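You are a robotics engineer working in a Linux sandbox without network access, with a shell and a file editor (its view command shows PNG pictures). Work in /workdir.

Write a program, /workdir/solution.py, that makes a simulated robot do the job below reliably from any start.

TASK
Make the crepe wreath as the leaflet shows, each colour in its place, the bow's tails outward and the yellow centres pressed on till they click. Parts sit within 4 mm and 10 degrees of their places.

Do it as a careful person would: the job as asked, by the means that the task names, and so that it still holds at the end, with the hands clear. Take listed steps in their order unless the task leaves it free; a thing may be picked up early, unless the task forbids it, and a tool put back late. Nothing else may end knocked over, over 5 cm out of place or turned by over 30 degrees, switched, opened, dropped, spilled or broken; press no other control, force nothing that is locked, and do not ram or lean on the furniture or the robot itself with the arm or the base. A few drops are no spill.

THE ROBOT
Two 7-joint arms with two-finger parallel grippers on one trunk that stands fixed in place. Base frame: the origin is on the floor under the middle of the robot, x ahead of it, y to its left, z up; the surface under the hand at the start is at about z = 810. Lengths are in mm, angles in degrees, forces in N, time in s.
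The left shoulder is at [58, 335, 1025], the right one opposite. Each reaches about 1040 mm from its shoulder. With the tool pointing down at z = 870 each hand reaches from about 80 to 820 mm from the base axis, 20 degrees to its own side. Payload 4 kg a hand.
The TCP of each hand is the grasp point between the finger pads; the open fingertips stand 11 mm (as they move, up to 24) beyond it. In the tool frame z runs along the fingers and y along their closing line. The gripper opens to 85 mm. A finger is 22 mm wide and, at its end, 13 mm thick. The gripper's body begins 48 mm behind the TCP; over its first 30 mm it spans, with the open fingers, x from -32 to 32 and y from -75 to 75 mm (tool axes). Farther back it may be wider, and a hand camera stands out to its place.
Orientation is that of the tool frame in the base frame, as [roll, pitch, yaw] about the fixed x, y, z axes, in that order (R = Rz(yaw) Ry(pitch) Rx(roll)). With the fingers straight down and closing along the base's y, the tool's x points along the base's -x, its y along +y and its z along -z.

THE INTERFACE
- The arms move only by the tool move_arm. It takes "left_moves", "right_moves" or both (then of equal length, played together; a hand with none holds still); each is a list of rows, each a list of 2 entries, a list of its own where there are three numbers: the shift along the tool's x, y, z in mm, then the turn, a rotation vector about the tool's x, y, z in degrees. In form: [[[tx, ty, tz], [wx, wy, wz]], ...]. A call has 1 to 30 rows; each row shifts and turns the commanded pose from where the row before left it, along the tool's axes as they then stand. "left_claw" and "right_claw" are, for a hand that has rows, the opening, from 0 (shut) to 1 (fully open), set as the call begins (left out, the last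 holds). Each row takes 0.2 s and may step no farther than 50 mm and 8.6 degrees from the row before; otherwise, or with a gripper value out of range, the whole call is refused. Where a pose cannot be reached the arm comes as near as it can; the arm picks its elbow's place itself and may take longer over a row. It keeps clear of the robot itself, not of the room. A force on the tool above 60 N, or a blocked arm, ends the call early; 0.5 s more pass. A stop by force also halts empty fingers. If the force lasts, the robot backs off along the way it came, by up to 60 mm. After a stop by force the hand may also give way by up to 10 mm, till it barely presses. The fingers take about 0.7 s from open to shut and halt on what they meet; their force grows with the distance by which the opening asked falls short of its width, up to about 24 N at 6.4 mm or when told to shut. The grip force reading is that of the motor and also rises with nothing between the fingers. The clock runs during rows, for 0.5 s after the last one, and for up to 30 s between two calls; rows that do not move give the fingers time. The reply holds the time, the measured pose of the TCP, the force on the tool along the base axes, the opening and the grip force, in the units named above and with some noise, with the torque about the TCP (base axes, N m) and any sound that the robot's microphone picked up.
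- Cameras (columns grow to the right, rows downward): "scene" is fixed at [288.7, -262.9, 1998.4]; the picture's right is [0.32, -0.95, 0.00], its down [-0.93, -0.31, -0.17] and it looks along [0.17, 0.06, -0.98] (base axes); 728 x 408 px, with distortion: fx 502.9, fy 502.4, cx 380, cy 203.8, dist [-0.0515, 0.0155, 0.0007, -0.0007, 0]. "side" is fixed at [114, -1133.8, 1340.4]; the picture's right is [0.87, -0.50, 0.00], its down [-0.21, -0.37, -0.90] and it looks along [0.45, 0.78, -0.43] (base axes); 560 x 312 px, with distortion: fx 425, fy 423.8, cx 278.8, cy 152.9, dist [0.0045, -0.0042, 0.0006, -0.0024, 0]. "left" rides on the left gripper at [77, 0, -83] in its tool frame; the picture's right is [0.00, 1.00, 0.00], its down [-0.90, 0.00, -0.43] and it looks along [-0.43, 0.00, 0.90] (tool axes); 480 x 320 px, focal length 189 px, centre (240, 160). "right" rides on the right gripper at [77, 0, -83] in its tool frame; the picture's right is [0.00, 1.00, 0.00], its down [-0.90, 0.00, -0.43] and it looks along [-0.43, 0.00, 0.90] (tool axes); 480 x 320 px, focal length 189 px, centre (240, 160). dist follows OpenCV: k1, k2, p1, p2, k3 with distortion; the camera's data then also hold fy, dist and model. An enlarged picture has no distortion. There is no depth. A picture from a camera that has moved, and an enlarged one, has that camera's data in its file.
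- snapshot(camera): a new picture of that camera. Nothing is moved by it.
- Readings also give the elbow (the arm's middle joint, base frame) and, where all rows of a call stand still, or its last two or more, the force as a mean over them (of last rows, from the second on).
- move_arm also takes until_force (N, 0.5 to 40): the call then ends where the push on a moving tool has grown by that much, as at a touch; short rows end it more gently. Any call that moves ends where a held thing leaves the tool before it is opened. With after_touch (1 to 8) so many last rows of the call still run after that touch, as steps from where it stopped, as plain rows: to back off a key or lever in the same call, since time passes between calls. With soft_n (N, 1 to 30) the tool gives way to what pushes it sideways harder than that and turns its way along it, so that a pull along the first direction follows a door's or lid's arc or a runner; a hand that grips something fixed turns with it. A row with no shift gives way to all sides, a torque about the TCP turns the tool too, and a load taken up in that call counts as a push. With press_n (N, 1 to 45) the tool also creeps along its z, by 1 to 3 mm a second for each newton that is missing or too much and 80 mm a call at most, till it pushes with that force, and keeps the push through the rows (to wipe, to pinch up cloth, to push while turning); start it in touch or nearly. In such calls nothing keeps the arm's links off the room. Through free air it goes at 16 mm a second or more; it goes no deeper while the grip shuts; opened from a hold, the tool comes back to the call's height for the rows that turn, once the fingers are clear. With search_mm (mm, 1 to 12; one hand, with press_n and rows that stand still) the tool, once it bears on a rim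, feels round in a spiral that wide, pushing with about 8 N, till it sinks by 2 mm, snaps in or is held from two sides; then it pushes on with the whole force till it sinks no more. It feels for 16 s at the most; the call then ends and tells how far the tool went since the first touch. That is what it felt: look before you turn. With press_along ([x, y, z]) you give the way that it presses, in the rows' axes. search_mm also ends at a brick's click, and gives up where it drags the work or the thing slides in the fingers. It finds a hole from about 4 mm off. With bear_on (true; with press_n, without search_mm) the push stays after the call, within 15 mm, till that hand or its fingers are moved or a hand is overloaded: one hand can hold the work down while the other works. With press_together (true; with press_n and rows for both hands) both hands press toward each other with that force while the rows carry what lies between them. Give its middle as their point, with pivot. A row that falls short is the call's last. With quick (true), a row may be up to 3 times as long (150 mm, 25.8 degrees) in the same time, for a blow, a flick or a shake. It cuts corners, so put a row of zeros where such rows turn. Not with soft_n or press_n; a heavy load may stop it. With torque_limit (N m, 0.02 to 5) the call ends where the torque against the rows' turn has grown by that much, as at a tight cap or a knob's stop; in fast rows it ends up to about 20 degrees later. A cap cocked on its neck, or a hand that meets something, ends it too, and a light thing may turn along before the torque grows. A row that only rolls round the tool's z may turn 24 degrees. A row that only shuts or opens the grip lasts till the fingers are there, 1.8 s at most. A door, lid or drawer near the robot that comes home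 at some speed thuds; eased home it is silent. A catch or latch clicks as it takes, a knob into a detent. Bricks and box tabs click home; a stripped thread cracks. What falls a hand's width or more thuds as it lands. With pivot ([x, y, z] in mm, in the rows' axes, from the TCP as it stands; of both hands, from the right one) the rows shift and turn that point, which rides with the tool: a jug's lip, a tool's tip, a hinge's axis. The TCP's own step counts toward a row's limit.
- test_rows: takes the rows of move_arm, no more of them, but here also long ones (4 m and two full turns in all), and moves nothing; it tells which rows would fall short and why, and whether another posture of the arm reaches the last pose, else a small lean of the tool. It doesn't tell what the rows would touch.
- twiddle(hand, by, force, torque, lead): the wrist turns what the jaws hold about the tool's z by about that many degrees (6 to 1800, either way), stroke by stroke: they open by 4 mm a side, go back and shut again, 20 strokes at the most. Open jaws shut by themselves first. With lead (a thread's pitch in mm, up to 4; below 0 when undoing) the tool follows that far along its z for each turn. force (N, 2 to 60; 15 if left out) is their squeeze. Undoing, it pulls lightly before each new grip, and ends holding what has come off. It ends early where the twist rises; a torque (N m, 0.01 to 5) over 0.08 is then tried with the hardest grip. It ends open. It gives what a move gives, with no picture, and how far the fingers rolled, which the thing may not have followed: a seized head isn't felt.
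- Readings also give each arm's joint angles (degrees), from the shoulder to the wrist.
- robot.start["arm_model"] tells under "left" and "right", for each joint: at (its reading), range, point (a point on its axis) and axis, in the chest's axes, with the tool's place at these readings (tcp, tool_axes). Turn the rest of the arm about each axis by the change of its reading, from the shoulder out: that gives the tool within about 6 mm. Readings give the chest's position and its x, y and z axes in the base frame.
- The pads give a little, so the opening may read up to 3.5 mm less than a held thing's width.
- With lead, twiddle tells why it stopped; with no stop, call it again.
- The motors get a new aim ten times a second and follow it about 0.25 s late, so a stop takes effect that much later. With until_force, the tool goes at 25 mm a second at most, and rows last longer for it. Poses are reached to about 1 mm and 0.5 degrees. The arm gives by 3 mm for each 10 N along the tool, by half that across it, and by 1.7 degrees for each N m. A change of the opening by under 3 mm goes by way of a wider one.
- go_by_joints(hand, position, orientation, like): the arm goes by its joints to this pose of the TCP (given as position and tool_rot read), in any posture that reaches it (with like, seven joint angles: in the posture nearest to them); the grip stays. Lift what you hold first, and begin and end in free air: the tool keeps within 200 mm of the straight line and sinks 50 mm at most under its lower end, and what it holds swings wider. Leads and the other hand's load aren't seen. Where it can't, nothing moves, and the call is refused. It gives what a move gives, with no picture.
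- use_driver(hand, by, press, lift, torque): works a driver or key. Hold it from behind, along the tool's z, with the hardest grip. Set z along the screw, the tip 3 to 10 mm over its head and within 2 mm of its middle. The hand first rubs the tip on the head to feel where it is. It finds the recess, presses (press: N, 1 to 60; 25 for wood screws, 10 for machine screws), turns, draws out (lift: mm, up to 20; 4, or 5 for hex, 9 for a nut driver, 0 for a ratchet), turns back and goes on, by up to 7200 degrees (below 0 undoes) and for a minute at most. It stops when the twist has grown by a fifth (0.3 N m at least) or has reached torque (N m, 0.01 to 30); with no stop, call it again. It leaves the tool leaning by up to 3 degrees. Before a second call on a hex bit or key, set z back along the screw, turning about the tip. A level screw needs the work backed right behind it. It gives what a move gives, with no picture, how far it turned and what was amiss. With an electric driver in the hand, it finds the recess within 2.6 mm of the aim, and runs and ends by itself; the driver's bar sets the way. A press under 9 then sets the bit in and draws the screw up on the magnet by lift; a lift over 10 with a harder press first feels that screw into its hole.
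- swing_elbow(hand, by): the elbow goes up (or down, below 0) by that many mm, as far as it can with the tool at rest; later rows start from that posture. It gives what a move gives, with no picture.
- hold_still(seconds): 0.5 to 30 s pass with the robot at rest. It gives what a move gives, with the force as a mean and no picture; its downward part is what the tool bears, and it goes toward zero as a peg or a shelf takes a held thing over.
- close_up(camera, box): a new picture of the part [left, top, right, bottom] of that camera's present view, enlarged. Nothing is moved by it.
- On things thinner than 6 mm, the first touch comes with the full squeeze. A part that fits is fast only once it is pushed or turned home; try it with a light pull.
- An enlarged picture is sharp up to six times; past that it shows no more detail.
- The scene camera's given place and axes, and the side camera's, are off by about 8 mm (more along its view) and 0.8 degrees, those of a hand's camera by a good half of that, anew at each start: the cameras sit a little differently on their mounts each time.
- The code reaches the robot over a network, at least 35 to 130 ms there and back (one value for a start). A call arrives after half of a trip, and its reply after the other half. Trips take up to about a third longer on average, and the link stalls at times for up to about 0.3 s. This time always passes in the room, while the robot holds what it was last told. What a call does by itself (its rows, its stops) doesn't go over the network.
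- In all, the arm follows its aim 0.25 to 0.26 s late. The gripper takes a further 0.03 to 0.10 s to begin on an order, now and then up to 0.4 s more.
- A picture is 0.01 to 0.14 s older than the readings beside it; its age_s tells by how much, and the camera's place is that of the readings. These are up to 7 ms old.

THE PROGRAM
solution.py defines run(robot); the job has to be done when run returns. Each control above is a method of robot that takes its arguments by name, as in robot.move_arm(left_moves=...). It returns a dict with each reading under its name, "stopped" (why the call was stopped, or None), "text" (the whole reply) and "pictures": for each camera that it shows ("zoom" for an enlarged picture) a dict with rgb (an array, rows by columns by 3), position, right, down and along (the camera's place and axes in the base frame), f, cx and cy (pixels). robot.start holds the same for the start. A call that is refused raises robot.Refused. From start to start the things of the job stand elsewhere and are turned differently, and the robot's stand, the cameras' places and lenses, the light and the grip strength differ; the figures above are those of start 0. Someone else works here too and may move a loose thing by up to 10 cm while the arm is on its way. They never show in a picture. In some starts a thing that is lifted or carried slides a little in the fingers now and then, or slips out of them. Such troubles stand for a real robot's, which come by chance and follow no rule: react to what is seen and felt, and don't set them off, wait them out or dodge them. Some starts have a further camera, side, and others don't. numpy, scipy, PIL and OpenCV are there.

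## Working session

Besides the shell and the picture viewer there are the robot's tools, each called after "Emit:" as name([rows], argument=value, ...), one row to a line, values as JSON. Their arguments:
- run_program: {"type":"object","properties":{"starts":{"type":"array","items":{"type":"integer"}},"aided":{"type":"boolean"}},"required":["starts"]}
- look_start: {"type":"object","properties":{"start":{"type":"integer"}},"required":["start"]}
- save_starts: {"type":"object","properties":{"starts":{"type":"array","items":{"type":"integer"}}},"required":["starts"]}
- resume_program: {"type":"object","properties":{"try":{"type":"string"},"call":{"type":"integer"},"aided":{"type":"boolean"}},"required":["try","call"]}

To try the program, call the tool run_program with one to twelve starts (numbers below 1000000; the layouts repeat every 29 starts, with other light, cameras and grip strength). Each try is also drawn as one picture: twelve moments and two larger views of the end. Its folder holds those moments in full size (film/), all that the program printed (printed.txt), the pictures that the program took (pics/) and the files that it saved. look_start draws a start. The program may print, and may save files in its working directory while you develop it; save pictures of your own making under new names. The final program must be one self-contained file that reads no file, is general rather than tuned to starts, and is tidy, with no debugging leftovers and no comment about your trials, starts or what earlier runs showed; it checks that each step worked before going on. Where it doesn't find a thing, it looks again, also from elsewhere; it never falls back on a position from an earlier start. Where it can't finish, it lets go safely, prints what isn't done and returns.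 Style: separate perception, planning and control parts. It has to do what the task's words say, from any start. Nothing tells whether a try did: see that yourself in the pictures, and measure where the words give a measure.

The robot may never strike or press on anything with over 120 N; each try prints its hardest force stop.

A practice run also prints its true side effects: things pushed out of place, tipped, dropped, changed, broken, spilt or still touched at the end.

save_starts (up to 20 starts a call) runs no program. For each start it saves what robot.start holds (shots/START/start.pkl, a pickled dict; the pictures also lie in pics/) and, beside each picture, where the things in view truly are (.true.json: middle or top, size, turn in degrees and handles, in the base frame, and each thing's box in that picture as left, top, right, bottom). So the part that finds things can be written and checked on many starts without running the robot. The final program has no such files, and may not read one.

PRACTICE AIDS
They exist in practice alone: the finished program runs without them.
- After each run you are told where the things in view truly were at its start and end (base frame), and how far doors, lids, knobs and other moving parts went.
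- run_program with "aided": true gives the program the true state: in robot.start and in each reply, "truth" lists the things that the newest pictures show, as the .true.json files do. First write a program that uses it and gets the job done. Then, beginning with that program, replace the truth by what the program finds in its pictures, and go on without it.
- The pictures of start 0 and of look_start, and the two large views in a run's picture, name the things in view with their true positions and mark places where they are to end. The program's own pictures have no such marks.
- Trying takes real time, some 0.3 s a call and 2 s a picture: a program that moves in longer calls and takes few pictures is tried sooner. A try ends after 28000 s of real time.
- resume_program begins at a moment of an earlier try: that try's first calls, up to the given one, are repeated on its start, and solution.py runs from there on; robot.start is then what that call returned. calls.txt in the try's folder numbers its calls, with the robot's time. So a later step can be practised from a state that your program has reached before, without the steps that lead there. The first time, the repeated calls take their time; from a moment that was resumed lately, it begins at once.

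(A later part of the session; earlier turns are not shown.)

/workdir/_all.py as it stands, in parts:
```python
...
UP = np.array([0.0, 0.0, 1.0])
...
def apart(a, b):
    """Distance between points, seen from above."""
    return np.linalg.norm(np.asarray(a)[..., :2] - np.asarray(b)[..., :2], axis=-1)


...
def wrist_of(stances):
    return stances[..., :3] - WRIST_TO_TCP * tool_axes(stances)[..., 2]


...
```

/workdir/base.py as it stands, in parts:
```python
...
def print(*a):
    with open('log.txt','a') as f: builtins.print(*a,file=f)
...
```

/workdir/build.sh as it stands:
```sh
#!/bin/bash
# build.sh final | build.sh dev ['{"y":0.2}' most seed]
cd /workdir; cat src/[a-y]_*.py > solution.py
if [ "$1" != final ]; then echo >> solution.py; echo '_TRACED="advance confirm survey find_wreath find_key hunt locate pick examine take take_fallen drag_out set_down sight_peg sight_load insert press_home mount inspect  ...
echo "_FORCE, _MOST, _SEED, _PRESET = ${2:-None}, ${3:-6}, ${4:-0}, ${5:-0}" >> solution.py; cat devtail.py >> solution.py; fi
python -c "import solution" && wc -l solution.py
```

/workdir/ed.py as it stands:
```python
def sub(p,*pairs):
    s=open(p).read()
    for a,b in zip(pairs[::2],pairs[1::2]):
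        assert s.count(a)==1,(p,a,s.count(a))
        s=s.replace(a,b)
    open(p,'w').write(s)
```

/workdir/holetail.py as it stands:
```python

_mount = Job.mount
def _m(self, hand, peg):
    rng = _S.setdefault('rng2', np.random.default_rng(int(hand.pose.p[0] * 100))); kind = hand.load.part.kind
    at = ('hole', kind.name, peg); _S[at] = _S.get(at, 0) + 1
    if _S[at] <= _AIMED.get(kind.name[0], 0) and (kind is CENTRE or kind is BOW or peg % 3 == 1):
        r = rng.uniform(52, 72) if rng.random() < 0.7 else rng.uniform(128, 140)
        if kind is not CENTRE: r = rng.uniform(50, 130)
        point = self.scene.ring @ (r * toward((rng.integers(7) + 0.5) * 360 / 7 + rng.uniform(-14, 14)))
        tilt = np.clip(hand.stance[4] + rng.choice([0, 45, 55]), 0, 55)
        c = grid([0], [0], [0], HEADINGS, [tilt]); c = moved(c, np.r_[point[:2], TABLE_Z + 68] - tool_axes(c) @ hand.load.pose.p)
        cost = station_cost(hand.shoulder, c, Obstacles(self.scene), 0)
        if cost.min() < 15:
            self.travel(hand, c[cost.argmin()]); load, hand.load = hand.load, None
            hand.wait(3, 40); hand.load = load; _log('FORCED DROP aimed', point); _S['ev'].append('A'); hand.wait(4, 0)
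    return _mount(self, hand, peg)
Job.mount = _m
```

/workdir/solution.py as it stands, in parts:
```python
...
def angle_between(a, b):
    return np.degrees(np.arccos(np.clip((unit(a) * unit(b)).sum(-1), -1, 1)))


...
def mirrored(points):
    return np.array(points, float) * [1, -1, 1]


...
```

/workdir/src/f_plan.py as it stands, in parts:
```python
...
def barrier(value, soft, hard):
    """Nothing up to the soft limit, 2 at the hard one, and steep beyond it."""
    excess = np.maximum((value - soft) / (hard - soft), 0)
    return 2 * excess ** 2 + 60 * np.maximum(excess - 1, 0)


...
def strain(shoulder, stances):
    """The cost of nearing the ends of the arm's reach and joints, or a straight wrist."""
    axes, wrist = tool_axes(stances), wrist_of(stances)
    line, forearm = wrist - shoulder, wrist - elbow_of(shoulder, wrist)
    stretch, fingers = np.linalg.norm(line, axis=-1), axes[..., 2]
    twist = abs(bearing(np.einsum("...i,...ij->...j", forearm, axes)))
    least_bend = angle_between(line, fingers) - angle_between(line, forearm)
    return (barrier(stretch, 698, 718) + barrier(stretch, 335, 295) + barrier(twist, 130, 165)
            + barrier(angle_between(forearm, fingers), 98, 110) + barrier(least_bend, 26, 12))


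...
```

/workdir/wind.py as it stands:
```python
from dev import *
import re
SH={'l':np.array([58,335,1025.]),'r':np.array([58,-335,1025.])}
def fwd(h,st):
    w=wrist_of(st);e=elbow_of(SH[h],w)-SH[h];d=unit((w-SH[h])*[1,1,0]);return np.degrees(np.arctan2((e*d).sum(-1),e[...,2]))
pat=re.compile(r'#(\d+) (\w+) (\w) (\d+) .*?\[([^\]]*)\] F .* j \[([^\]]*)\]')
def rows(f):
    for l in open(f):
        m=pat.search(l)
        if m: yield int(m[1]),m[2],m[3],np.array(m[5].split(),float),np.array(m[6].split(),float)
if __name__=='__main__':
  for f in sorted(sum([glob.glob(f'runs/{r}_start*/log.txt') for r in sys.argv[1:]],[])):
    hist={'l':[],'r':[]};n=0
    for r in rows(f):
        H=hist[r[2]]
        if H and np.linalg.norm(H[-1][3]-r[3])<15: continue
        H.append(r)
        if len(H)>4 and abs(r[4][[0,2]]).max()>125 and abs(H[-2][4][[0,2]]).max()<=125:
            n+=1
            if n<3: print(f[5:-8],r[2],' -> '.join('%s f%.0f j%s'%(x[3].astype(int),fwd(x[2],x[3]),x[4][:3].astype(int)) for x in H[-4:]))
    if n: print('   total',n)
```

```bash
cd /workdir; grep -n -B12 -A8 "fell short" runs/020_start0/log.txt | cut -c1-210; echo; grep -n -B9 -A3 "could not be" runs/020_start23/log.txt | cut -c1-210; echo;  grep -n -B9 -A16 "missed" runs/020_start7/log.txt | head -40| cut -c1-210
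```

```text
72-170       #63 move l 16 {'until_force': 3.5} [385.2  90.5 837.9 222.3 -23.9] F [0.4, -0.7, 0.1] w 27.5 j [ 45  32 -12 113  43  46  47] 
73-172       #64 move l 4 {'left_claw': 0.0} [384.8  90.9 837.6 222.3 -23.9] F [0.7, -0.8, 0.2] w 20.7 j [ 45  32 -12 113  43  46  47] 
74-172 < take_fallen left
75-172 > set_down (left left) 
76-173       #65 move l 4  [385.7  90.3 903.7 222.3 -23.9] F [-0.3, 0.1, -0.3] w 20.7 j [ 42  25 -15 109  37  56  56] 
77-180       #66 move l 24  [ 329.7 -210.   894.4    4.8   54.7] F [-0.7, 0.1, -0.9] w 20.7 j [  92   51    8   81   55   64 -125] 
78-181       #67 move l 3  [ 329.9 -209.8  894.3    4.8   54.6] F [0.2, 0.6, -0.1] w 20.7 j [  92   51    8   81   55   64 -124] 
79-182       #68 move l 5  [ 330.9 -209.1  984.     4.8   54.6] F [0.2, 0.3, -0.2] w 20.7 j [  92   44    7   77   53   71 -115] 
80-187       #69 move l 22  [ 286.9  499.  1139.4   15.2   -0.2] F [-0.3, 0.1, -0.4] w 20.7 j [ 72 -36  57  94  31 105 -27] 
81-193       #70 go_b l 0  [ 290.1  500.2 1139.8   14.8   -0.2] F [0.0, -0.4, -0.2] w 20.7 j [-30  -3   5  93   0  91  21] 
82-201       #71 move l 21  [ 331.9 -155.   903.7   15.3   58.1] F [0.0, -0.3, -1.0] w 20.7 j [  83   52   -8   82   62   80 -136] 
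83-202       #72 move l 3  [ 332.  -154.8  904.    15.3   58.1] F [0.9, 0.3, -0.1] w 20.7 j [  83   52   -8   82   62   80 -136] 
84:202 SETBACK set_down the left arm fell short
85-202 > recover () 
86-203       #73 move l 2  [ 332.  -154.7  903.9   15.3   58.1] F [0.4, 0.0, -0.2] w 20.7 j [  83   52   -8   82   62   80 -136] 
87-203 > set_down (left left) 
88-211       #74 move l 25  [ 331.  -184.8  895.9  224.9   60.1] F [0.7, -0.5, 0.6] w 20.7 j [  3  92 -96  79  42  61  63] 
89-215       #75 move l 16 {'until_force': 3.5} [ 334.4 -185.9  831.5  225.    60.1] F [-0.5, -0.2, 1.7] w 20.7 j [  3  98 -93  78  45  60  68] stopped in row 16 (left hand): the force on the tool changed by as
90-217       #76 move l 3 {'left_claw': 0.32} [ 334.4 -185.9  831.5  225.    60.1] F [0.0, 0.6, 1.1] w 28.0 j [  3  98 -93  78  45  60  68] 
91-218       #77 move l 4  [ 334.8 -187.   895.5  225.    60.1] F [1.0, 0.4, 0.3] w 28.0 j [  4  92 -95  78  41  61  64] 
92-219       #78 move r 2  [ 291.3 -499.5 1138.8  -14.7   -0.3] F [0.8, 0.5, -0.1] w 31.6 j [ 43 -14  62  94  12  92   4] 
--
439-892       #349 move l 16 {'until_force': 3.5} [673.  247.7 839.8 -74.4 -24.1] F [-0.8, 0.1, 0.4] w 28.0 j [  7  67 -32  42  47  94  43] 
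440-894       #350 move l 4 {'left_claw': 0.0} [673.  247.6 839.7 -74.4 -24.1] F [-0.1, 0.1, 0.7] w 20.4 j [  7  67 -32  42  47  94  43] 
441-894 < take_fallen left
442-894 > set_down (left left) 
443-895       #351 move l 4  [672.4 247.2 903.3 -74.4 -24.1] F [0.0, -0.2, 1.5] w 20.4 j [  9  63 -32  36  46 100  47] 
444-902       #352 move l 22  [660.7 231.2 895.6  59.8  60.3] F [0.1, 0.5, 0.6] w 20.4 j [  45   55   19   79   50   63 -124] 
445-907       #353 move l 16 {'until_force': 3.5} [659.6 234.7 831.5  59.7  60.3] F [0.5, 1.1, 0.8] w 20.4 j [  44   62   18   79   52   60 -131] stopped in row 16 (left hand): the force on the tool changed by 
446-908       #354 move l 3 {'left_claw': 0.32} [659.7 234.7 831.5  59.8  59.9] F [-0.3, -0.8, -0.7] w 27.5 j [  44   61   18   79   52   60 -130] 
447-910       #355 move l 4  [661.8 235.9 895.7  60.1  59.9] F [-0.4, 0.6, 0.7] w 27.5 j [  44   55   18   79   51   63 -124] 
448-910 > withdraw () 
449-914       #356 move l 20 {'left_claw': 1.0} [ 289.9  498.1 1138.5   15.1   -0.2] F [-0.4, 0.6, 0.4] w 84.7 j [-24  -4  10  93   0  90  20] 
450-916       #357 move r 3 {'right_claw': 1.0} [ 289.6 -499.4 1140.2  -15.2    0.1] F [-0.1, 0.4, 0.3] w 85.4 j [-22  -4  13  93   0  90  20] 
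451:916 END 0 ['| put 71', 'is 175', '202:the left arm fell short', 'is 88', 't-32>56 rel 0', '| put 71', 'is 179', 't-32>57 rel 91', 'is 179', 't-32>57 rel 92', 'is 180', 't-32>57 rel 92', 'is 180', 't-32>57 r

312-664    v094 fit_fallen ([ 462.6 -334.7  824.4] r[168.9 -59.2  -1.2] 1.16)
313-664 < locate True
314-664 > take_fallen (yel[ 462 -334]:1.10) 
315-664    rescue c3.5 right yel[ 462 -334]:1.10 g135 [ 465.5 -334.5  838.7    6.4  -32. ] right lean 179 [ 462.6 -334.7  824.4] r[168.9 -59.2  -1.2]
316-686       #255 move r 13 {'right_claw': 0.32} [ 465.7 -335.3  903.6    6.4  -32.2] F [0.6, 0.2, -0.5] w 27.9 j [ 24  51  46  76 -21  96  29] 
317-688       #256 swin r 0 {'by': 38.13} [ 465.3 -335.5  903.7    6.4  -32.1] F [-0.7, -0.9, -0.2] w 27.9 j [10 45 16 75 -5 92 13] 
318-692       #257 move r 16 {'until_force': 3.5} [ 465.7 -333.2  838.     6.4  -32.2] F [0.3, 0.6, -0.1] w 27.7 j [ 9 50 15 78 -6 84 12] 
319-693       #258 move r 4 {'right_claw': 0.0} [ 465.7 -333.2  838.     6.4  -32.2] F [-0.5, 0.3, -0.7] w 0.0 j [ 9 50 15 78 -6 84 12] 
320-695       #259 move r 3 {'right_claw': 0.32} [ 465.7 -333.2  838.     6.4  -32.2] F [-0.1, 0.0, 0.5] w 28.0 j [ 9 50 15 78 -6 84 12] 
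321:695 SETBACK take_fallen the yellow centre could not be gripped as it lies
322-695 > recover () 
323-696       #260 move l 2  [ 289.6  499.7 1140.1   14.9   -0.2] F [0.4, 0.3, 0.4] w 31.8 j [-12  -4  22  93   1  91  19] 
324-697       #261 move r 2  [ 465.7 -333.2  838.     6.4  -32.2] F [0.0, -0.2, 0.2] w 28.0 j [ 9 50 15 78 -6 84 12] 
--
354-750 > set_down (right right) 
355-752       #284 move r 4  [ 423.7 -407.   900.1   72.4   -7.8] F [-0.7, -0.1, 0.3] w 21.4 j [-11  20  -6 111  13  50  68] 
356-756       #285 move r 13  [ 448.6 -400.8  900.5  -14.9   -9. ] F [0.6, 0.3, -0.3] w 21.4 j [ -2  27  12 100  -6  61   2] 
357-759       #286 move r 16 {'until_force': 3.5} [ 448.2 -400.1  841.4  -14.9   -9. ] F [-0.1, 0.1, 0.0] w 21.4 j [ -3  33  11 104  -8  52   3] stopped in row 14 (right hand): the force on the tool changed by 
358-761       #287 move r 3 {'right_claw': 0.32} [ 448.2 -400.1  841.4  -14.9   -9. ] F [-0.4, -0.5, 0.4] w 28.0 j [ -3  33  11 104  -8  52   3] 
359-762       #288 move r 4  [ 448.5 -400.9  899.8  -14.9   -8.9] F [0.4, -0.1, -0.4] w 28.0 j [ -2  27  12 100  -6  61   2] 
360-762 > withdraw () 
361-763       #289 move l 3 {'left_claw': 1.0} [ 289.7  499.7 1140.1   14.9   -0.2] F [0.2, -0.7, 0.9] w 85.0 j [-12  -4  22  93   1  91  19] 
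362-766       #290 move r 10 {'right_claw': 1.0} [ 289.9 -500.3 1139.7  -15.    -0.1] F [-0.9, 0.5, 0.9] w 85.0 j [-13  -4  20  93   1  90  19] 
363:766 END 0 ['| put 71', 'is 179', 't-32>57 rel 92', 'is 86', 't-32>54 rel 1', '| put 71', 'is 89', 't-32>57 rel 0', '| put 71', 'is 179', 't-32>57 rel 92', 'is 89', 't-32>57 rel 0', '| put 71', 'is 179', '69

32-85    v013 find_parts (pin[496 159]:0.88 yel[588  56]:0.85 yel[533  59]:0.83 yel[676  56]:0.81 whi[498 261]:0.81 ora[618 254]:0.76)
33-85    v014 fit_lying ([533.5  58.7 810. ] y0.0 1.00)
34-85    v015 looks_tumbled False
35-85 < examine yel[533  58]:1.00
36-90       #34 move r 3 {'right_claw': 0.37} [533.8  53.6 902.   90.   31.9] F [0.1, -0.7, 0.1] w 31.5 j [  4  44 -35  85  -6  39  66] 
37-90 > take (right yel[533  58]:1.00  [533.5  52.9 837.8  90.   32. ]) 
38-94       #35 move r 16 {'until_force': 3.5, 'right_claw': 0.37} [533.9  52.8 837.1  90.   31.9] F [-0.1, 0.5, 0.4] w 31.5 j [  4  50 -34  88  -4  31  68] 
39-96       #36 move r 4 {'right_claw': 0.0} [533.9  52.8 837.   90.   31.9] F [0.4, 0.2, -0.5] w 0.3 j [  4  50 -34  88  -4  31  68] 
40-98       #37 move r 3 {'right_claw': 0.37} [533.9  52.7 837.   90.   31.9] F [-0.3, 0.5, -0.2] w 31.9 j [  4  50 -34  88  -4  31  68] 
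41:98 SETBACK take the fingers missed the yellow centre
42-98 > recover () 
43-99       #38 move l 2  [ 289.6  499.4 1140.8   14.9   -0.1] F [0.2, -0.4, -0.4] w 85.2 j [15 -7 45 94  5 91 14] 
44-100       #39 move r 2  [533.9  52.8 837.   90.   31.9] F [1.0, 0.0, 0.4] w 31.9 j [  4  50 -34  88  -4  31  68] 
45-101       #40 move r 4  [533.1  52.  900.7  90.   31.9] F [0.1, -0.2, -1.4] w 31.9 j [  4  45 -35  85  -5  39  66] 
46-103       #41 move r 3 {'right_claw': 1.0} [534.   52.2 908.   90.   32.2] F [0.0, -0.9, -0.2] w 85.3 j [  4  44 -36  85  -5  39  66] 
47-103 > examine (right yel[533  58]:1.00) 
48-103    v016 find_parts (pin[498 158]:0.89 yel[598 101]:0.87 yel[588  56]:0.85 yel[675  56]:0.81 ora[618 253]:0.77 whi[498 258]:0.75)
49-103    v017 fit_lying ([536.1  57.5 810. ] y0.0 0.15)
50-103 SETBACK examine the yellow centre has been moved
51-103 > recover () 
52-105       #43 move l 2  [ 289.6  499.4 1140.8   14.9   -0.1] F [-0.1, 0.2, -0.1] w 85.2 j [15 -7 45 94  5 91 14] 
53-106       #44 move r 2  [533.9  52.2 908.   90.   32.2] F [0.1, 0.0, -1.0] w 85.3 j [  4  44 -36  85  -5  39  66] 
54-110       #45 move r 14 {'right_claw': 1.0} [582.9  56.5 908.1  -0.1  32.2] F [-0.1, -0.4, -0.3] w 85.3 j [ 70  44  41  85  -9  33 -37] 
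55-110 > examine (right yel[588  56]:0.85) 
56-110    v018 find_parts (yel[676  55]:0.88 yel[599 100]:0.85 yel[586  57]:0.80 ora[619 255]:0.75)
57-110    v019 fit_lying ([587.6  57.2 810. ] y0.0 1.00)
--
175-323 > locate (yellow centre [522.7  48.1 825. ]) 
176-327       #138 move l 12  [432.6 -31.9 995.9   0.1  20.1] F [-0.2, 0.1, -1.1] w 85.2 j [ 93  32  63  92 -19  55 -29] 
177-332       #140 move l 14  [441.9 198.9 944.7 270.   44.1] F [0.4, -0.1, 0.7] w 85.2 j [-26  27 -19 112 -42  57 127] 
178-334       #142 move l 7  [577.2 157.1 995.6 -74.9  20.2] F [-0.5, 0.1, -1.1] w 85.2 j [  4  28  -5  82 -17  62  73] 
179-334    v058 fit_fallen ([518.9  51.  810.1] r[-1.5 -1.6 23.3] 0.92)
180-334 < locate True
181-334 > withdraw () 
182-351       #144 move l 15 {'left_claw': 1.0} [ 289.3  499.3 1139.    15.     0.1] F [-0.2, 1.5, 0.3] w 85.2 j [-13  -4  21  93   1  90  19] 
183-352       #145 move r 3 {'right_claw': 1.0} [ 290.3 -500.2 1139.6  -14.9   -0.3] F [-1.1, 0.3, -0.1] w 85.2 j [-35  -3   1  92   0  91  21] 
184:352 END 0 ['98:the fingers missed the yellow centre', '103:the yellow centre has been moved', '| put 71', 'is 179', 't-32>57 rel 92', 'is 87', 't-24>60 rel 3', '| put 71']
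```

```bash
cd /workdir; for s in 0 13; do grep -h "rescue\|until_force\|fit_fallen" runs/020_start$s/log.txt | cut -c1-150; echo; done
```

```text
96       #35 move r 16 {'until_force': 3.5, 'right_claw': 0.37} [369.2  87.7 837.3   0.1  32. ] F [-0.1, 0.9, 0.2] w 31.3 j [ 95  42  37 107  12  24 -
107       #40 move r 16 {'until_force': 3.5} [386.4  94.7 835.7 -15.3 -38.7] F [0.7, -0.3, 0.2] w 20.3 j [ 38  59   6  60 -33  88 -39] stopped in row 
140    v027 fit_fallen ([386.3  89.8 823.9] r[ 121.7 -127.1   -4.1] 1.00)
140    rescue c3.4 left yel[386  89]:1.10 g225 [385.7  89.7 838.4 222.4 -24. ] left lean 175 [386.3  89.8 823.9] r[ 121.7 -127.1   -4.1]
170       #63 move l 16 {'until_force': 3.5} [385.2  90.5 837.9 222.3 -23.9] F [0.4, -0.7, 0.1] w 27.5 j [ 45  32 -12 113  43  46  47] 
215       #75 move l 16 {'until_force': 3.5} [ 334.4 -185.9  831.5  225.    60.1] F [-0.5, -0.2, 1.7] w 20.7 j [  3  98 -93  78  45  60  68] stopped i
282    v038 fit_fallen ([ 326.4 -195.4  820.5] r[ 59.9 -64.5   4.1] 0.83)
282    rescue c3.2 left yel[ 326 -195]:1.10 g225 [ 318.  -204.   839.3  225.6  -32. ] left lean 88 [ 326.4 -195.4  820.5] r[ 59.9 -64.5   4.1]
337       #112 move l 16 {'until_force': 3.5} [ 318.9 -205.5  839.5  225.9  -32.1] F [0.5, 0.2, -0.6] w 28.0 j [ 70  65 -22  47  44  93  43] 
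366       #121 move l 16 {'until_force': 3.5} [ 303.2 -199.3  832.8    0.    55.8] F [0.2, 0.2, 1.0] w 20.6 j [  87   55   -6   88   71   67 -141] sto
387       #129 move r 16 {'until_force': 3.5, 'right_claw': 0.37} [ 697.2 -281.8  837.1  -30.    32. ] F [0.6, -0.4, 0.7] w 31.1 j [ 42  52  47  92 -3
398       #134 move r 16 {'until_force': 3.5} [ 668.3 -393.6  835.8  -90.   -39. ] F [-0.2, 0.1, 0.7] w 20.9 j [-10  66  35  52 -64  96 -46] stopped i
422    v053 fit_fallen ([ 666.  -393.9  823.8] r[ -3.5 179.4   0.7] 1.20)
422    rescue c4.2 right yel[ 665 -393]:1.10 g105 [ 665.4 -396.8  838.1  257.3  -32. ] right lean 179 [ 666.  -393.9  823.8] r[ -3.5 179.4   0.7]
448       #156 move r 16 {'until_force': 3.5} [ 665.1 -395.4  837.1  257.5  -32.1] F [-0.8, -1.1, -0.2] w 27.4 j [-13  55  18  67 -48  74 -57] 
459       #160 move r 16 {'until_force': 3.5} [ 664.8 -380.   832.2  -75.    57.1] F [0.1, -0.1, -0.1] w 20.9 j [ 47  71  55  79   7  47 -99] stopped 
480    v064 fit_fallen ([ 675.2 -413.8  823.7] r[-178.5  -14.5   -0.1] 1.13)
480    rescue c4.0 right yel[ 675 -413]:1.10 g285 [ 674.9 -416.7  838.   264.3  -32. ] right lean 179 [ 675.2 -413.8  823.7] r[-178.5  -14.5   -0.1]
502       #182 move r 16 {'until_force': 3.5} [ 675.3 -417.3  838.6  264.4  -32. ] F [-0.1, 0.4, 0.4] w 27.4 j [-13  61  23  55 -50  84 -53] 
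513       #186 move r 16 {'until_force': 3.5} [ 665.2 -403.   832.5  -75.2   56.9] F [-0.2, -0.2, 0.8] w 20.9 j [ 48  74  62  81  -3  44 -90] stopped 
535    v075 fit_fallen ([ 674.6 -438.4  823.9] r[-77.3 162.4  -0.7] 1.20)
535    rescue c4.4 right yel[ 674 -438]:1.10 g285 [ 672.9 -436.   838.2  125.9  -32. ] right lean 180 [ 674.6 -438.4  823.9] r[-77.3 162.4  -0.7]
563       #208 move r 16 {'until_force': 3.5} [ 673.4 -437.3  838.8  126.   -31.9] F [0.4, 0.7, -0.4] w 27.9 j [ 17  46  24  90  19  28 107] 
578       #212 move r 16 {'until_force': 3.5} [ 664.9 -405.7  832.4  -75.    57. ] F [0.1, -0.2, 1.0] w 20.9 j [ 52  86  82  82 -33  49 -69] stopped i
599    v086 fit_fallen ([ 674.2 -441.   824.4] r[-168.6   62.6   -0.2] 1.19)
599    rescue c3.5 right yel[ 674 -441]:1.10 g225 [ 674.4 -444.   838.8  -85.7  -32. ] right lean 180 [ 674.2 -441.   824.4] r[-168.6   62.6   -0.2]
620       #234 move r 16 {'until_force': 3.5} [ 674.4 -444.1  838.5  -85.6  -31.8] F [0.0, -0.3, 0.0] w 28.0 j [-12  68  39  42 -60  99 -46] 
631       #238 move r 16 {'until_force': 3.5} [ 664.6 -430.2  832.4  -74.8   57.1] F [0.6, 0.4, 0.3] w 21.4 j [ 50  83  77  83 -27  44 -71] stopped in
654    v097 fit_fallen ([ 667.2 -445.1  820. ] r[89.4  4.9 17. ] 0.93)
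654    rescue c3.2 right yel[ 667 -445]:1.10 g255 [ 669.5 -454.2  839.1  -76.2  -24. ] right lean 89 [ 667.2 -445.1  820. ] r[89.4  4.9 17. ]
680       #261 move r 16 {'until_force': 3.5} [ 670.5 -454.8  839.3  -76.3  -23.9] F [1.1, 0.6, 0.1] w 27.0 j [ -9  68  43  40 -55  99 -40] 
691       #265 move r 16 {'until_force': 3.5} [ 665.3 -431.5  831.7  -74.9   59.8] F [-0.1, -0.7, 1.0] w 21.0 j [ 50  86  80  83 -28  45 -71] stopped 
708       #272 move r 15 {'until_force': 3.5, 'right_claw': 0.37} [305.4 185.5 838.1  15.   32.1] F [0.1, 0.7, -0.3] w 31.8 j [ 95  43  24  98  25  28
719       #277 move r 17 {'until_force': 3.5} [306.9 188.1 875.1 135.1 -39.2] F [-0.6, 0.3, 0.6] w 20.6 j [ 64  70 -54  47  73 112  35] 
759       #292 move l 16 {'until_force': 3.5, 'left_claw': 0.37} [685.8 267.1 837.1 -44.7  32. ] F [0.0, -0.3, 0.3] w 31.7 j [-21  47 -26  91 -12  23 
770       #297 move l 16 {'until_force': 3.5} [669.6 234.6 835.7 270.  -39. ] F [0.1, 0.3, 0.4] w 20.8 j [25 66  0 46 35 87 56] stopped in row 16 (lef
800    v116 fit_fallen ([674.6 233.  823.5] r[128.3 125.6  -1.1] 1.15)
800    rescue c3.8 left yel[674 232]:1.10 g195 [675.4 235.8 837.9  73.8 -32. ] left lean 179 [674.6 233.  823.5] r[128.3 125.6  -1.1]
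823       #321 move l 15 {'until_force': 3.5} [675.3 236.  838.   73.8 -32.1] F [0.3, -0.1, -0.2] w 28.0 j [ -7  62  -4  49 -25  81 -62] 
836       #325 move l 16 {'until_force': 3.5} [665.2 269.8 832.3 -75.   56.9] F [1.4, 0.0, 0.0] w 20.9 j [-47  77 -61  77   3  46  92] stopped in row 
866    v127 fit_fallen ([671.2 257.2 820. ] r[ 81.2  34.6 -12.1] 0.81)
866    rescue c2.3 left yel[671 257]:1.10 g300 [673.7 248.1 839.2 -74.6 -24. ] left lean 88 [671.2 257.2 820. ] r[ 81.2  34.6 -12.1]
892       #349 move l 16 {'until_force': 3.5} [673.  247.7 839.8 -74.4 -24.1] F [-0.8, 0.1, 0.4] w 28.0 j [  7  67 -32  42  47  94  43] 
907       #353 move l 16 {'until_force': 3.5} [659.6 234.7 831.5  59.7  60.3] F [0.5, 1.1, 0.8] w 20.4 j [  44   62   18   79   52   60 -131] stopped 

99       #36 move l 16 {'until_force': 3.5, 'left_claw': 0.37} [456.8 -69.4 837.5  15.   32.1] F [-0.2, -0.4, 0.2] w 31.7 j [  65   43    5   94   42 
110       #41 move l 16 {'until_force': 3.5} [486.7 -66.2 835.6  29.9 -38.9] F [0.0, -0.1, 1.1] w 20.6 j [ 18  66 -23  48 -12  86 -59] stopped in row 
138    v027 fit_fallen ([487.2 -67.4 824.2] r[-175.2   22.8   -0.3] 0.97)
138    rescue c4.5 right yel[487 -67]:1.10 g30 [485.1 -64.8 838.6 135.1 -32. ] right lean 177 [487.2 -67.4 824.2] r[-175.2   22.8   -0.3]
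176       #65 move r 16 {'until_force': 3.5} [484.8 -62.4 839.8 134.9 -32. ] F [-0.2, -0.3, 0.4] w 27.9 j [ 42  43 -13  95  49  59  49] 
189       #69 move r 16 {'until_force': 3.5} [472.8 105.9 833.  -14.7  53.9] F [0.5, 0.1, -0.1] w 20.2 j [  94   60   40   90   32   37 -113] stopped 
220    v038 fit_fallen ([486.   99.5 819.5] r[50.3 70.4 31.6] 0.99)
220    rescue c2.5 left yel[485  99]:1.10 g300 [495.   96.9 839.1 -16.4 -24. ] left lean 85 [486.   99.5 819.5] r[50.3 70.4 31.6]
249       #93 move l 16 {'until_force': 3.5} [495.   96.4 839.1 -16.7 -24.1] F [0.0, -0.4, -0.2] w 27.6 j [ 18  55 -15  63   6  85 -15] 
261       #97 move l 16 {'until_force': 3.5} [610.2 158.9 831.6  60.1  60. ] F [0.3, 0.2, 1.3] w 20.8 j [  62   66   36   77   30   60 -121] stopped i
283       #105 move r 16 {'until_force': 3.5, 'right_claw': 0.37} [494.4  27.3 838.8  90.3  32.1] F [-0.4, -0.1, -0.3] w 31.7 j [ -5  52 -49  98  18  
294       #110 move r 16 {'until_force': 3.5} [485.5  42.4 836.8 120.1 -39. ] F [0.0, 0.1, 0.0] w 20.6 j [ 48  62 -23  60  51  90  40] stopped in row 
323    v053 fit_fallen ([481.   40.1 823.7] r[ 54.9 171.1  -1.2] 1.13)
323    rescue c3.8 right yel[481  40]:1.10 g225 [480.5  43.  838.   99.4 -32. ] right lean 179 [481.   40.1 823.7] r[ 54.9 171.1  -1.2]
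352       #134 move r 16 {'until_force': 3.5} [482.5  42.7 839.4  99.3 -31.9] F [0.0, -0.4, 0.0] w 27.7 j [ 41  67 -38  48  51 101  28] 
364       #138 move r 16 {'until_force': 3.5} [500.9  62.5 832.3 -30.2  56.9] F [0.0, -0.3, 2.7] w 20.7 j [  69   59    4   80   59   67 -135] 
403    v064 fit_fallen ([512.5  53.3 820. ] r[56.  68.3 15.3] 1.01)
403    rescue c3.5 right yel[512  53]:1.10 g315 [522.9  47.4 838.8 -29.6 -32. ] right lean 88 [512.5  53.3 820. ] r[56.  68.3 15.3]
434       #166 move r 17 {'until_force': 3.5} [524.   47.4 836.5 -29.6 -32. ] F [0.3, 0.1, -0.9] w 27.2 j [ 28  64   6  46 -31  90 -48] 
447       #170 move r 16 {'until_force': 3.5} [525.4  33.9 832.7 105.   55.8] F [-0.3, 0.0, 0.8] w 20.5 j [-13  69 -49  84 -15  41 105] stopped in row
462       #177 move r 16 {'until_force': 3.5, 'right_claw': 0.37} [586.   71.2 837.6  75.1  32.2] F [-0.3, -0.4, 0.1] w 32.2 j [ 13  50 -23  84 -13  2
472       #182 move r 16 {'until_force': 3.5} [535.9  64.7 849.6 120.2 -39. ] F [-0.6, -0.4, 0.5] w 20.4 j [56 65  2 44 32 88 58] stopped in row 12 (r
502    v079 fit_fallen ([520.   46.8 810.9] r[ -10.7   -1.3 -124.9] 0.76)
536       #211 move r 16 {'until_force': 3.5, 'right_claw': 0.37} [ 568.8 -418.5  836.8   44.8   32.2] F [-0.1, -0.6, 0.1] w 31.4 j [-29  38  -1 106 -
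548       #216 move r 16 {'until_force': 3.5} [ 575.  -466.   835.7  -74.9  -39. ] F [-0.1, 0.4, -0.3] w 20.7 j [-16  65  36  56 -52 103 -25] stopped 
573    v094 fit_fallen ([ 570.8 -469.1  823.5] r[178.5 -13.1  -2.2] 1.09)
573    rescue c4.7 right yel[ 570 -469]:1.10 g90 [ 571.1 -466.3  837.8   81.6  -32. ] right lean 178 [ 570.8 -469.1  823.5] r[178.5 -13.1  -2.2]
598       #239 move r 16 {'until_force': 3.5} [ 570.7 -466.8  837.8   81.7  -31.9] F [-0.1, 0.1, -1.0] w 28.0 j [ 9 46 12 86 27 56 63] 
614       #243 move r 16 {'until_force': 3.5} [ 619.8 -604.8  832.5  -89.9   57. ] F [-0.3, 0.5, 0.4] w 20.8 j [ 30  78  70  83 -15  40 -78] stopped i
636    v105 fit_fallen ([ 620.  -618.4  819.8] r[88.8  4.  -4.5] 0.95)
636    rescue c1.9 right yel[ 619 -618]:1.10 g270 [ 619.9 -628.   838.2  269.6  -16. ] right lean 89 [ 620.  -618.4  819.8] r[88.8  4.  -4.5]
658       #265 move r 16 {'until_force': 3.5} [ 618.5 -628.5  837.1  269.7  -16.2] F [0.4, -0.4, -0.1] w 27.9 j [-25  64  30  43 -38  89 -43] 
669       #269 move r 16 {'until_force': 3.5} [ 619.  -608.4  831.6  -90.    60.1] F [1.2, 0.0, 1.0] w 20.7 j [ 31  79  69  83 -10  39 -84] stopped in
```

```bash
cd /workdir; cat > js2.py <<'E'
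from wind import *
D=[]
for f in sum([glob.glob(f'runs/{r}_start*/log.txt') for r in sys.argv[1:]],[]):
    for r in rows(f):
        w=wrist_of(r[3])*[1,1 if r[2]=='l' else -1,1]
        D.append((np.linalg.norm(w-[58,-335,1025]),apart(w,UP),*w,*r[3][3:]))
D=np.unique(np.array(D).round(0),axis=0)
print(len(D));print(D[np.argsort(D[:,0])[:14]]);print(D[np.argsort(D[:,1])[:14]])
print(np.percentile(D[:,0],[0.5,1,2,5,10]),np.percentile(D[:,1],[0.5,1,2,5,10]))
E
python js2.py 014 015; python js2.py 016 018 020
```

```text
5405
[[ 190.  394.  212. -333. 1136.  -71.   16.]
 [ 190.  394.  212. -332. 1136.  -71.   16.]
 [ 191.  396.  213. -334. 1136.  -71.   16.]
 [ 191.  397.  213. -334. 1136.  -71.   16.]
 [ 224.  360.  241. -268. 1136.  -75.   16.]
 [ 224.  362.  242. -269. 1136.  -75.   16.]
 [ 232.  395.  212. -333. 1198.  -71.   16.]
 [ 233.  395.  212. -334. 1200.  -71.   16.]
 [ 234.  395.  212. -333. 1201.  -71.   16.]
 [ 234.  396.  213. -334. 1200.  -71.   16.]
 [ 238.  395.  212. -333. 1206.  -71.   16.]
 [ 242.  400.  222. -333. 1204.  -75.   16.]
 [ 243.  398.  220. -332. 1206.  -75.   16.]
 [ 261.  354.  236. -265. 1203.  -75.   16.]]
[[ 562.  199.  173.   98. 1365.    0.   56.]
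 [ 561.  199.  173.   98. 1363.   -0.   56.]
 [ 562.  200.  173.  100. 1363.    0.   56.]
 [ 562.  200.  173.  100. 1362.   -0.   56.]
 [ 563.  200.  174.   99. 1365.   -0.   56.]
 [ 563.  200.  173.  101. 1363.    0.   56.]
 [ 563.  200.  173.  100. 1363.   -0.   56.]
 [ 563.  200.  173.  100. 1364.   -0.   56.]
 [ 570.  200.  164.  115. 1359.   60.   20.]
 [ 564.  201.  174.  100. 1364.   -0.   56.]
 [ 570.  201.  164.  115. 1359.   60.   20.]
 [ 534.  205.  197.   55. 1363.   -0.   56.]
 [ 532.  205.  198.   53. 1362.    0.   56.]
 [ 536.  206.  198.   56. 1364.   -0.   56.]]
[336.16 386.   442.   512.   562.  ] [242.02 245.04 273.4  349.   433.  ]
5449
[[ 116.  244.   78. -231. 1073.    5.   55.]
 [ 117.  244.   79. -231. 1074.    5.   55.]
 [ 120.  238.   78. -224. 1067.   15.   58.]
 [ 121.  237.   79. -224. 1067.   15.   58.]
 [ 121.  238.   79. -224. 1068.   15.   58.]
 [ 137.  205.   47. -199. 1007.    0.   56.]
 [ 143.  206.   47. -200. 1072.    0.   56.]
 [ 143.  367.  168. -326. 1115.  135.  -39.]
 [ 144.  204.   46. -199. 1071.    0.   56.]
 [ 159.  366.  168. -325. 1140.  135.  -39.]
 [ 162.  368.  170. -327. 1142.  135.  -39.]
 [ 165.  381.  203. -323. 1102.  225.  -32.]
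 [ 166.  383.  204. -324. 1102.  226.  -32.]
 [ 175.  244.   80. -230. 1163.    5.   55.]]
[[ 315.   71.   46.  -54. 1167.  -30.   44.]
 [ 314.   72.   47.  -55. 1167.  -30.   44.]
 [ 335.   72.   46.  -55. 1209.  -30.   44.]
 [ 350.  140.  100.  -98. 1279.    0.   32.]
 [ 408.  191.  191.   13. 1192.  -15.   44.]
 [ 389.  194.  191.  -35. 1234.   30.   32.]
 [ 421.  196.  196.    3. 1234.  -15.   32.]
 [ 562.  199.  173.   98. 1363.    0.   56.]
 [ 561.  199.  174.   97. 1364.    0.   56.]
 [ 561.  199.  173.   97. 1364.   -0.   56.]
 [ 560.  199.  174.   96. 1363.    0.   56.]
 [ 441.  199.  193.   50. 1193.  -15.   44.]
 [ 562.  199.  173.   99. 1363.   -0.   56.]
 [ 562.  200.  174.   98. 1364.   -0.   56.]]
[237.   296.96 352.   475.   549.  ] [209.2 243.  264.  325.  408.8]
```

```bash
cd /workdir; python - <<'E'
from ed import sub
sub('src/f_plan.py','''    """The cost of nearing the ends of the arm's reach and joints, or a straight wrist."""''',
'''    """The cost of nearing the ends of the arm's reach and joints, a straight wrist, or the other arm."""''',
'''            + barrier(angle_between(forearm, fingers), 98, 110) + barrier(least_bend, 26, 12))''',
'''            + barrier(angle_between(forearm, fingers), 98, 110) + barrier(least_bend, 26, 12)
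            + barrier(np.linalg.norm(wrist - mirrored(shoulder), axis=-1), 250, 180))''')
E
./build.sh dev; echo '_AIMED={"y":1,"b":1}' >> solution.py; cat holetail.py >> solution.py; python -c "import solution"
```

```text
2229 solution.py
```

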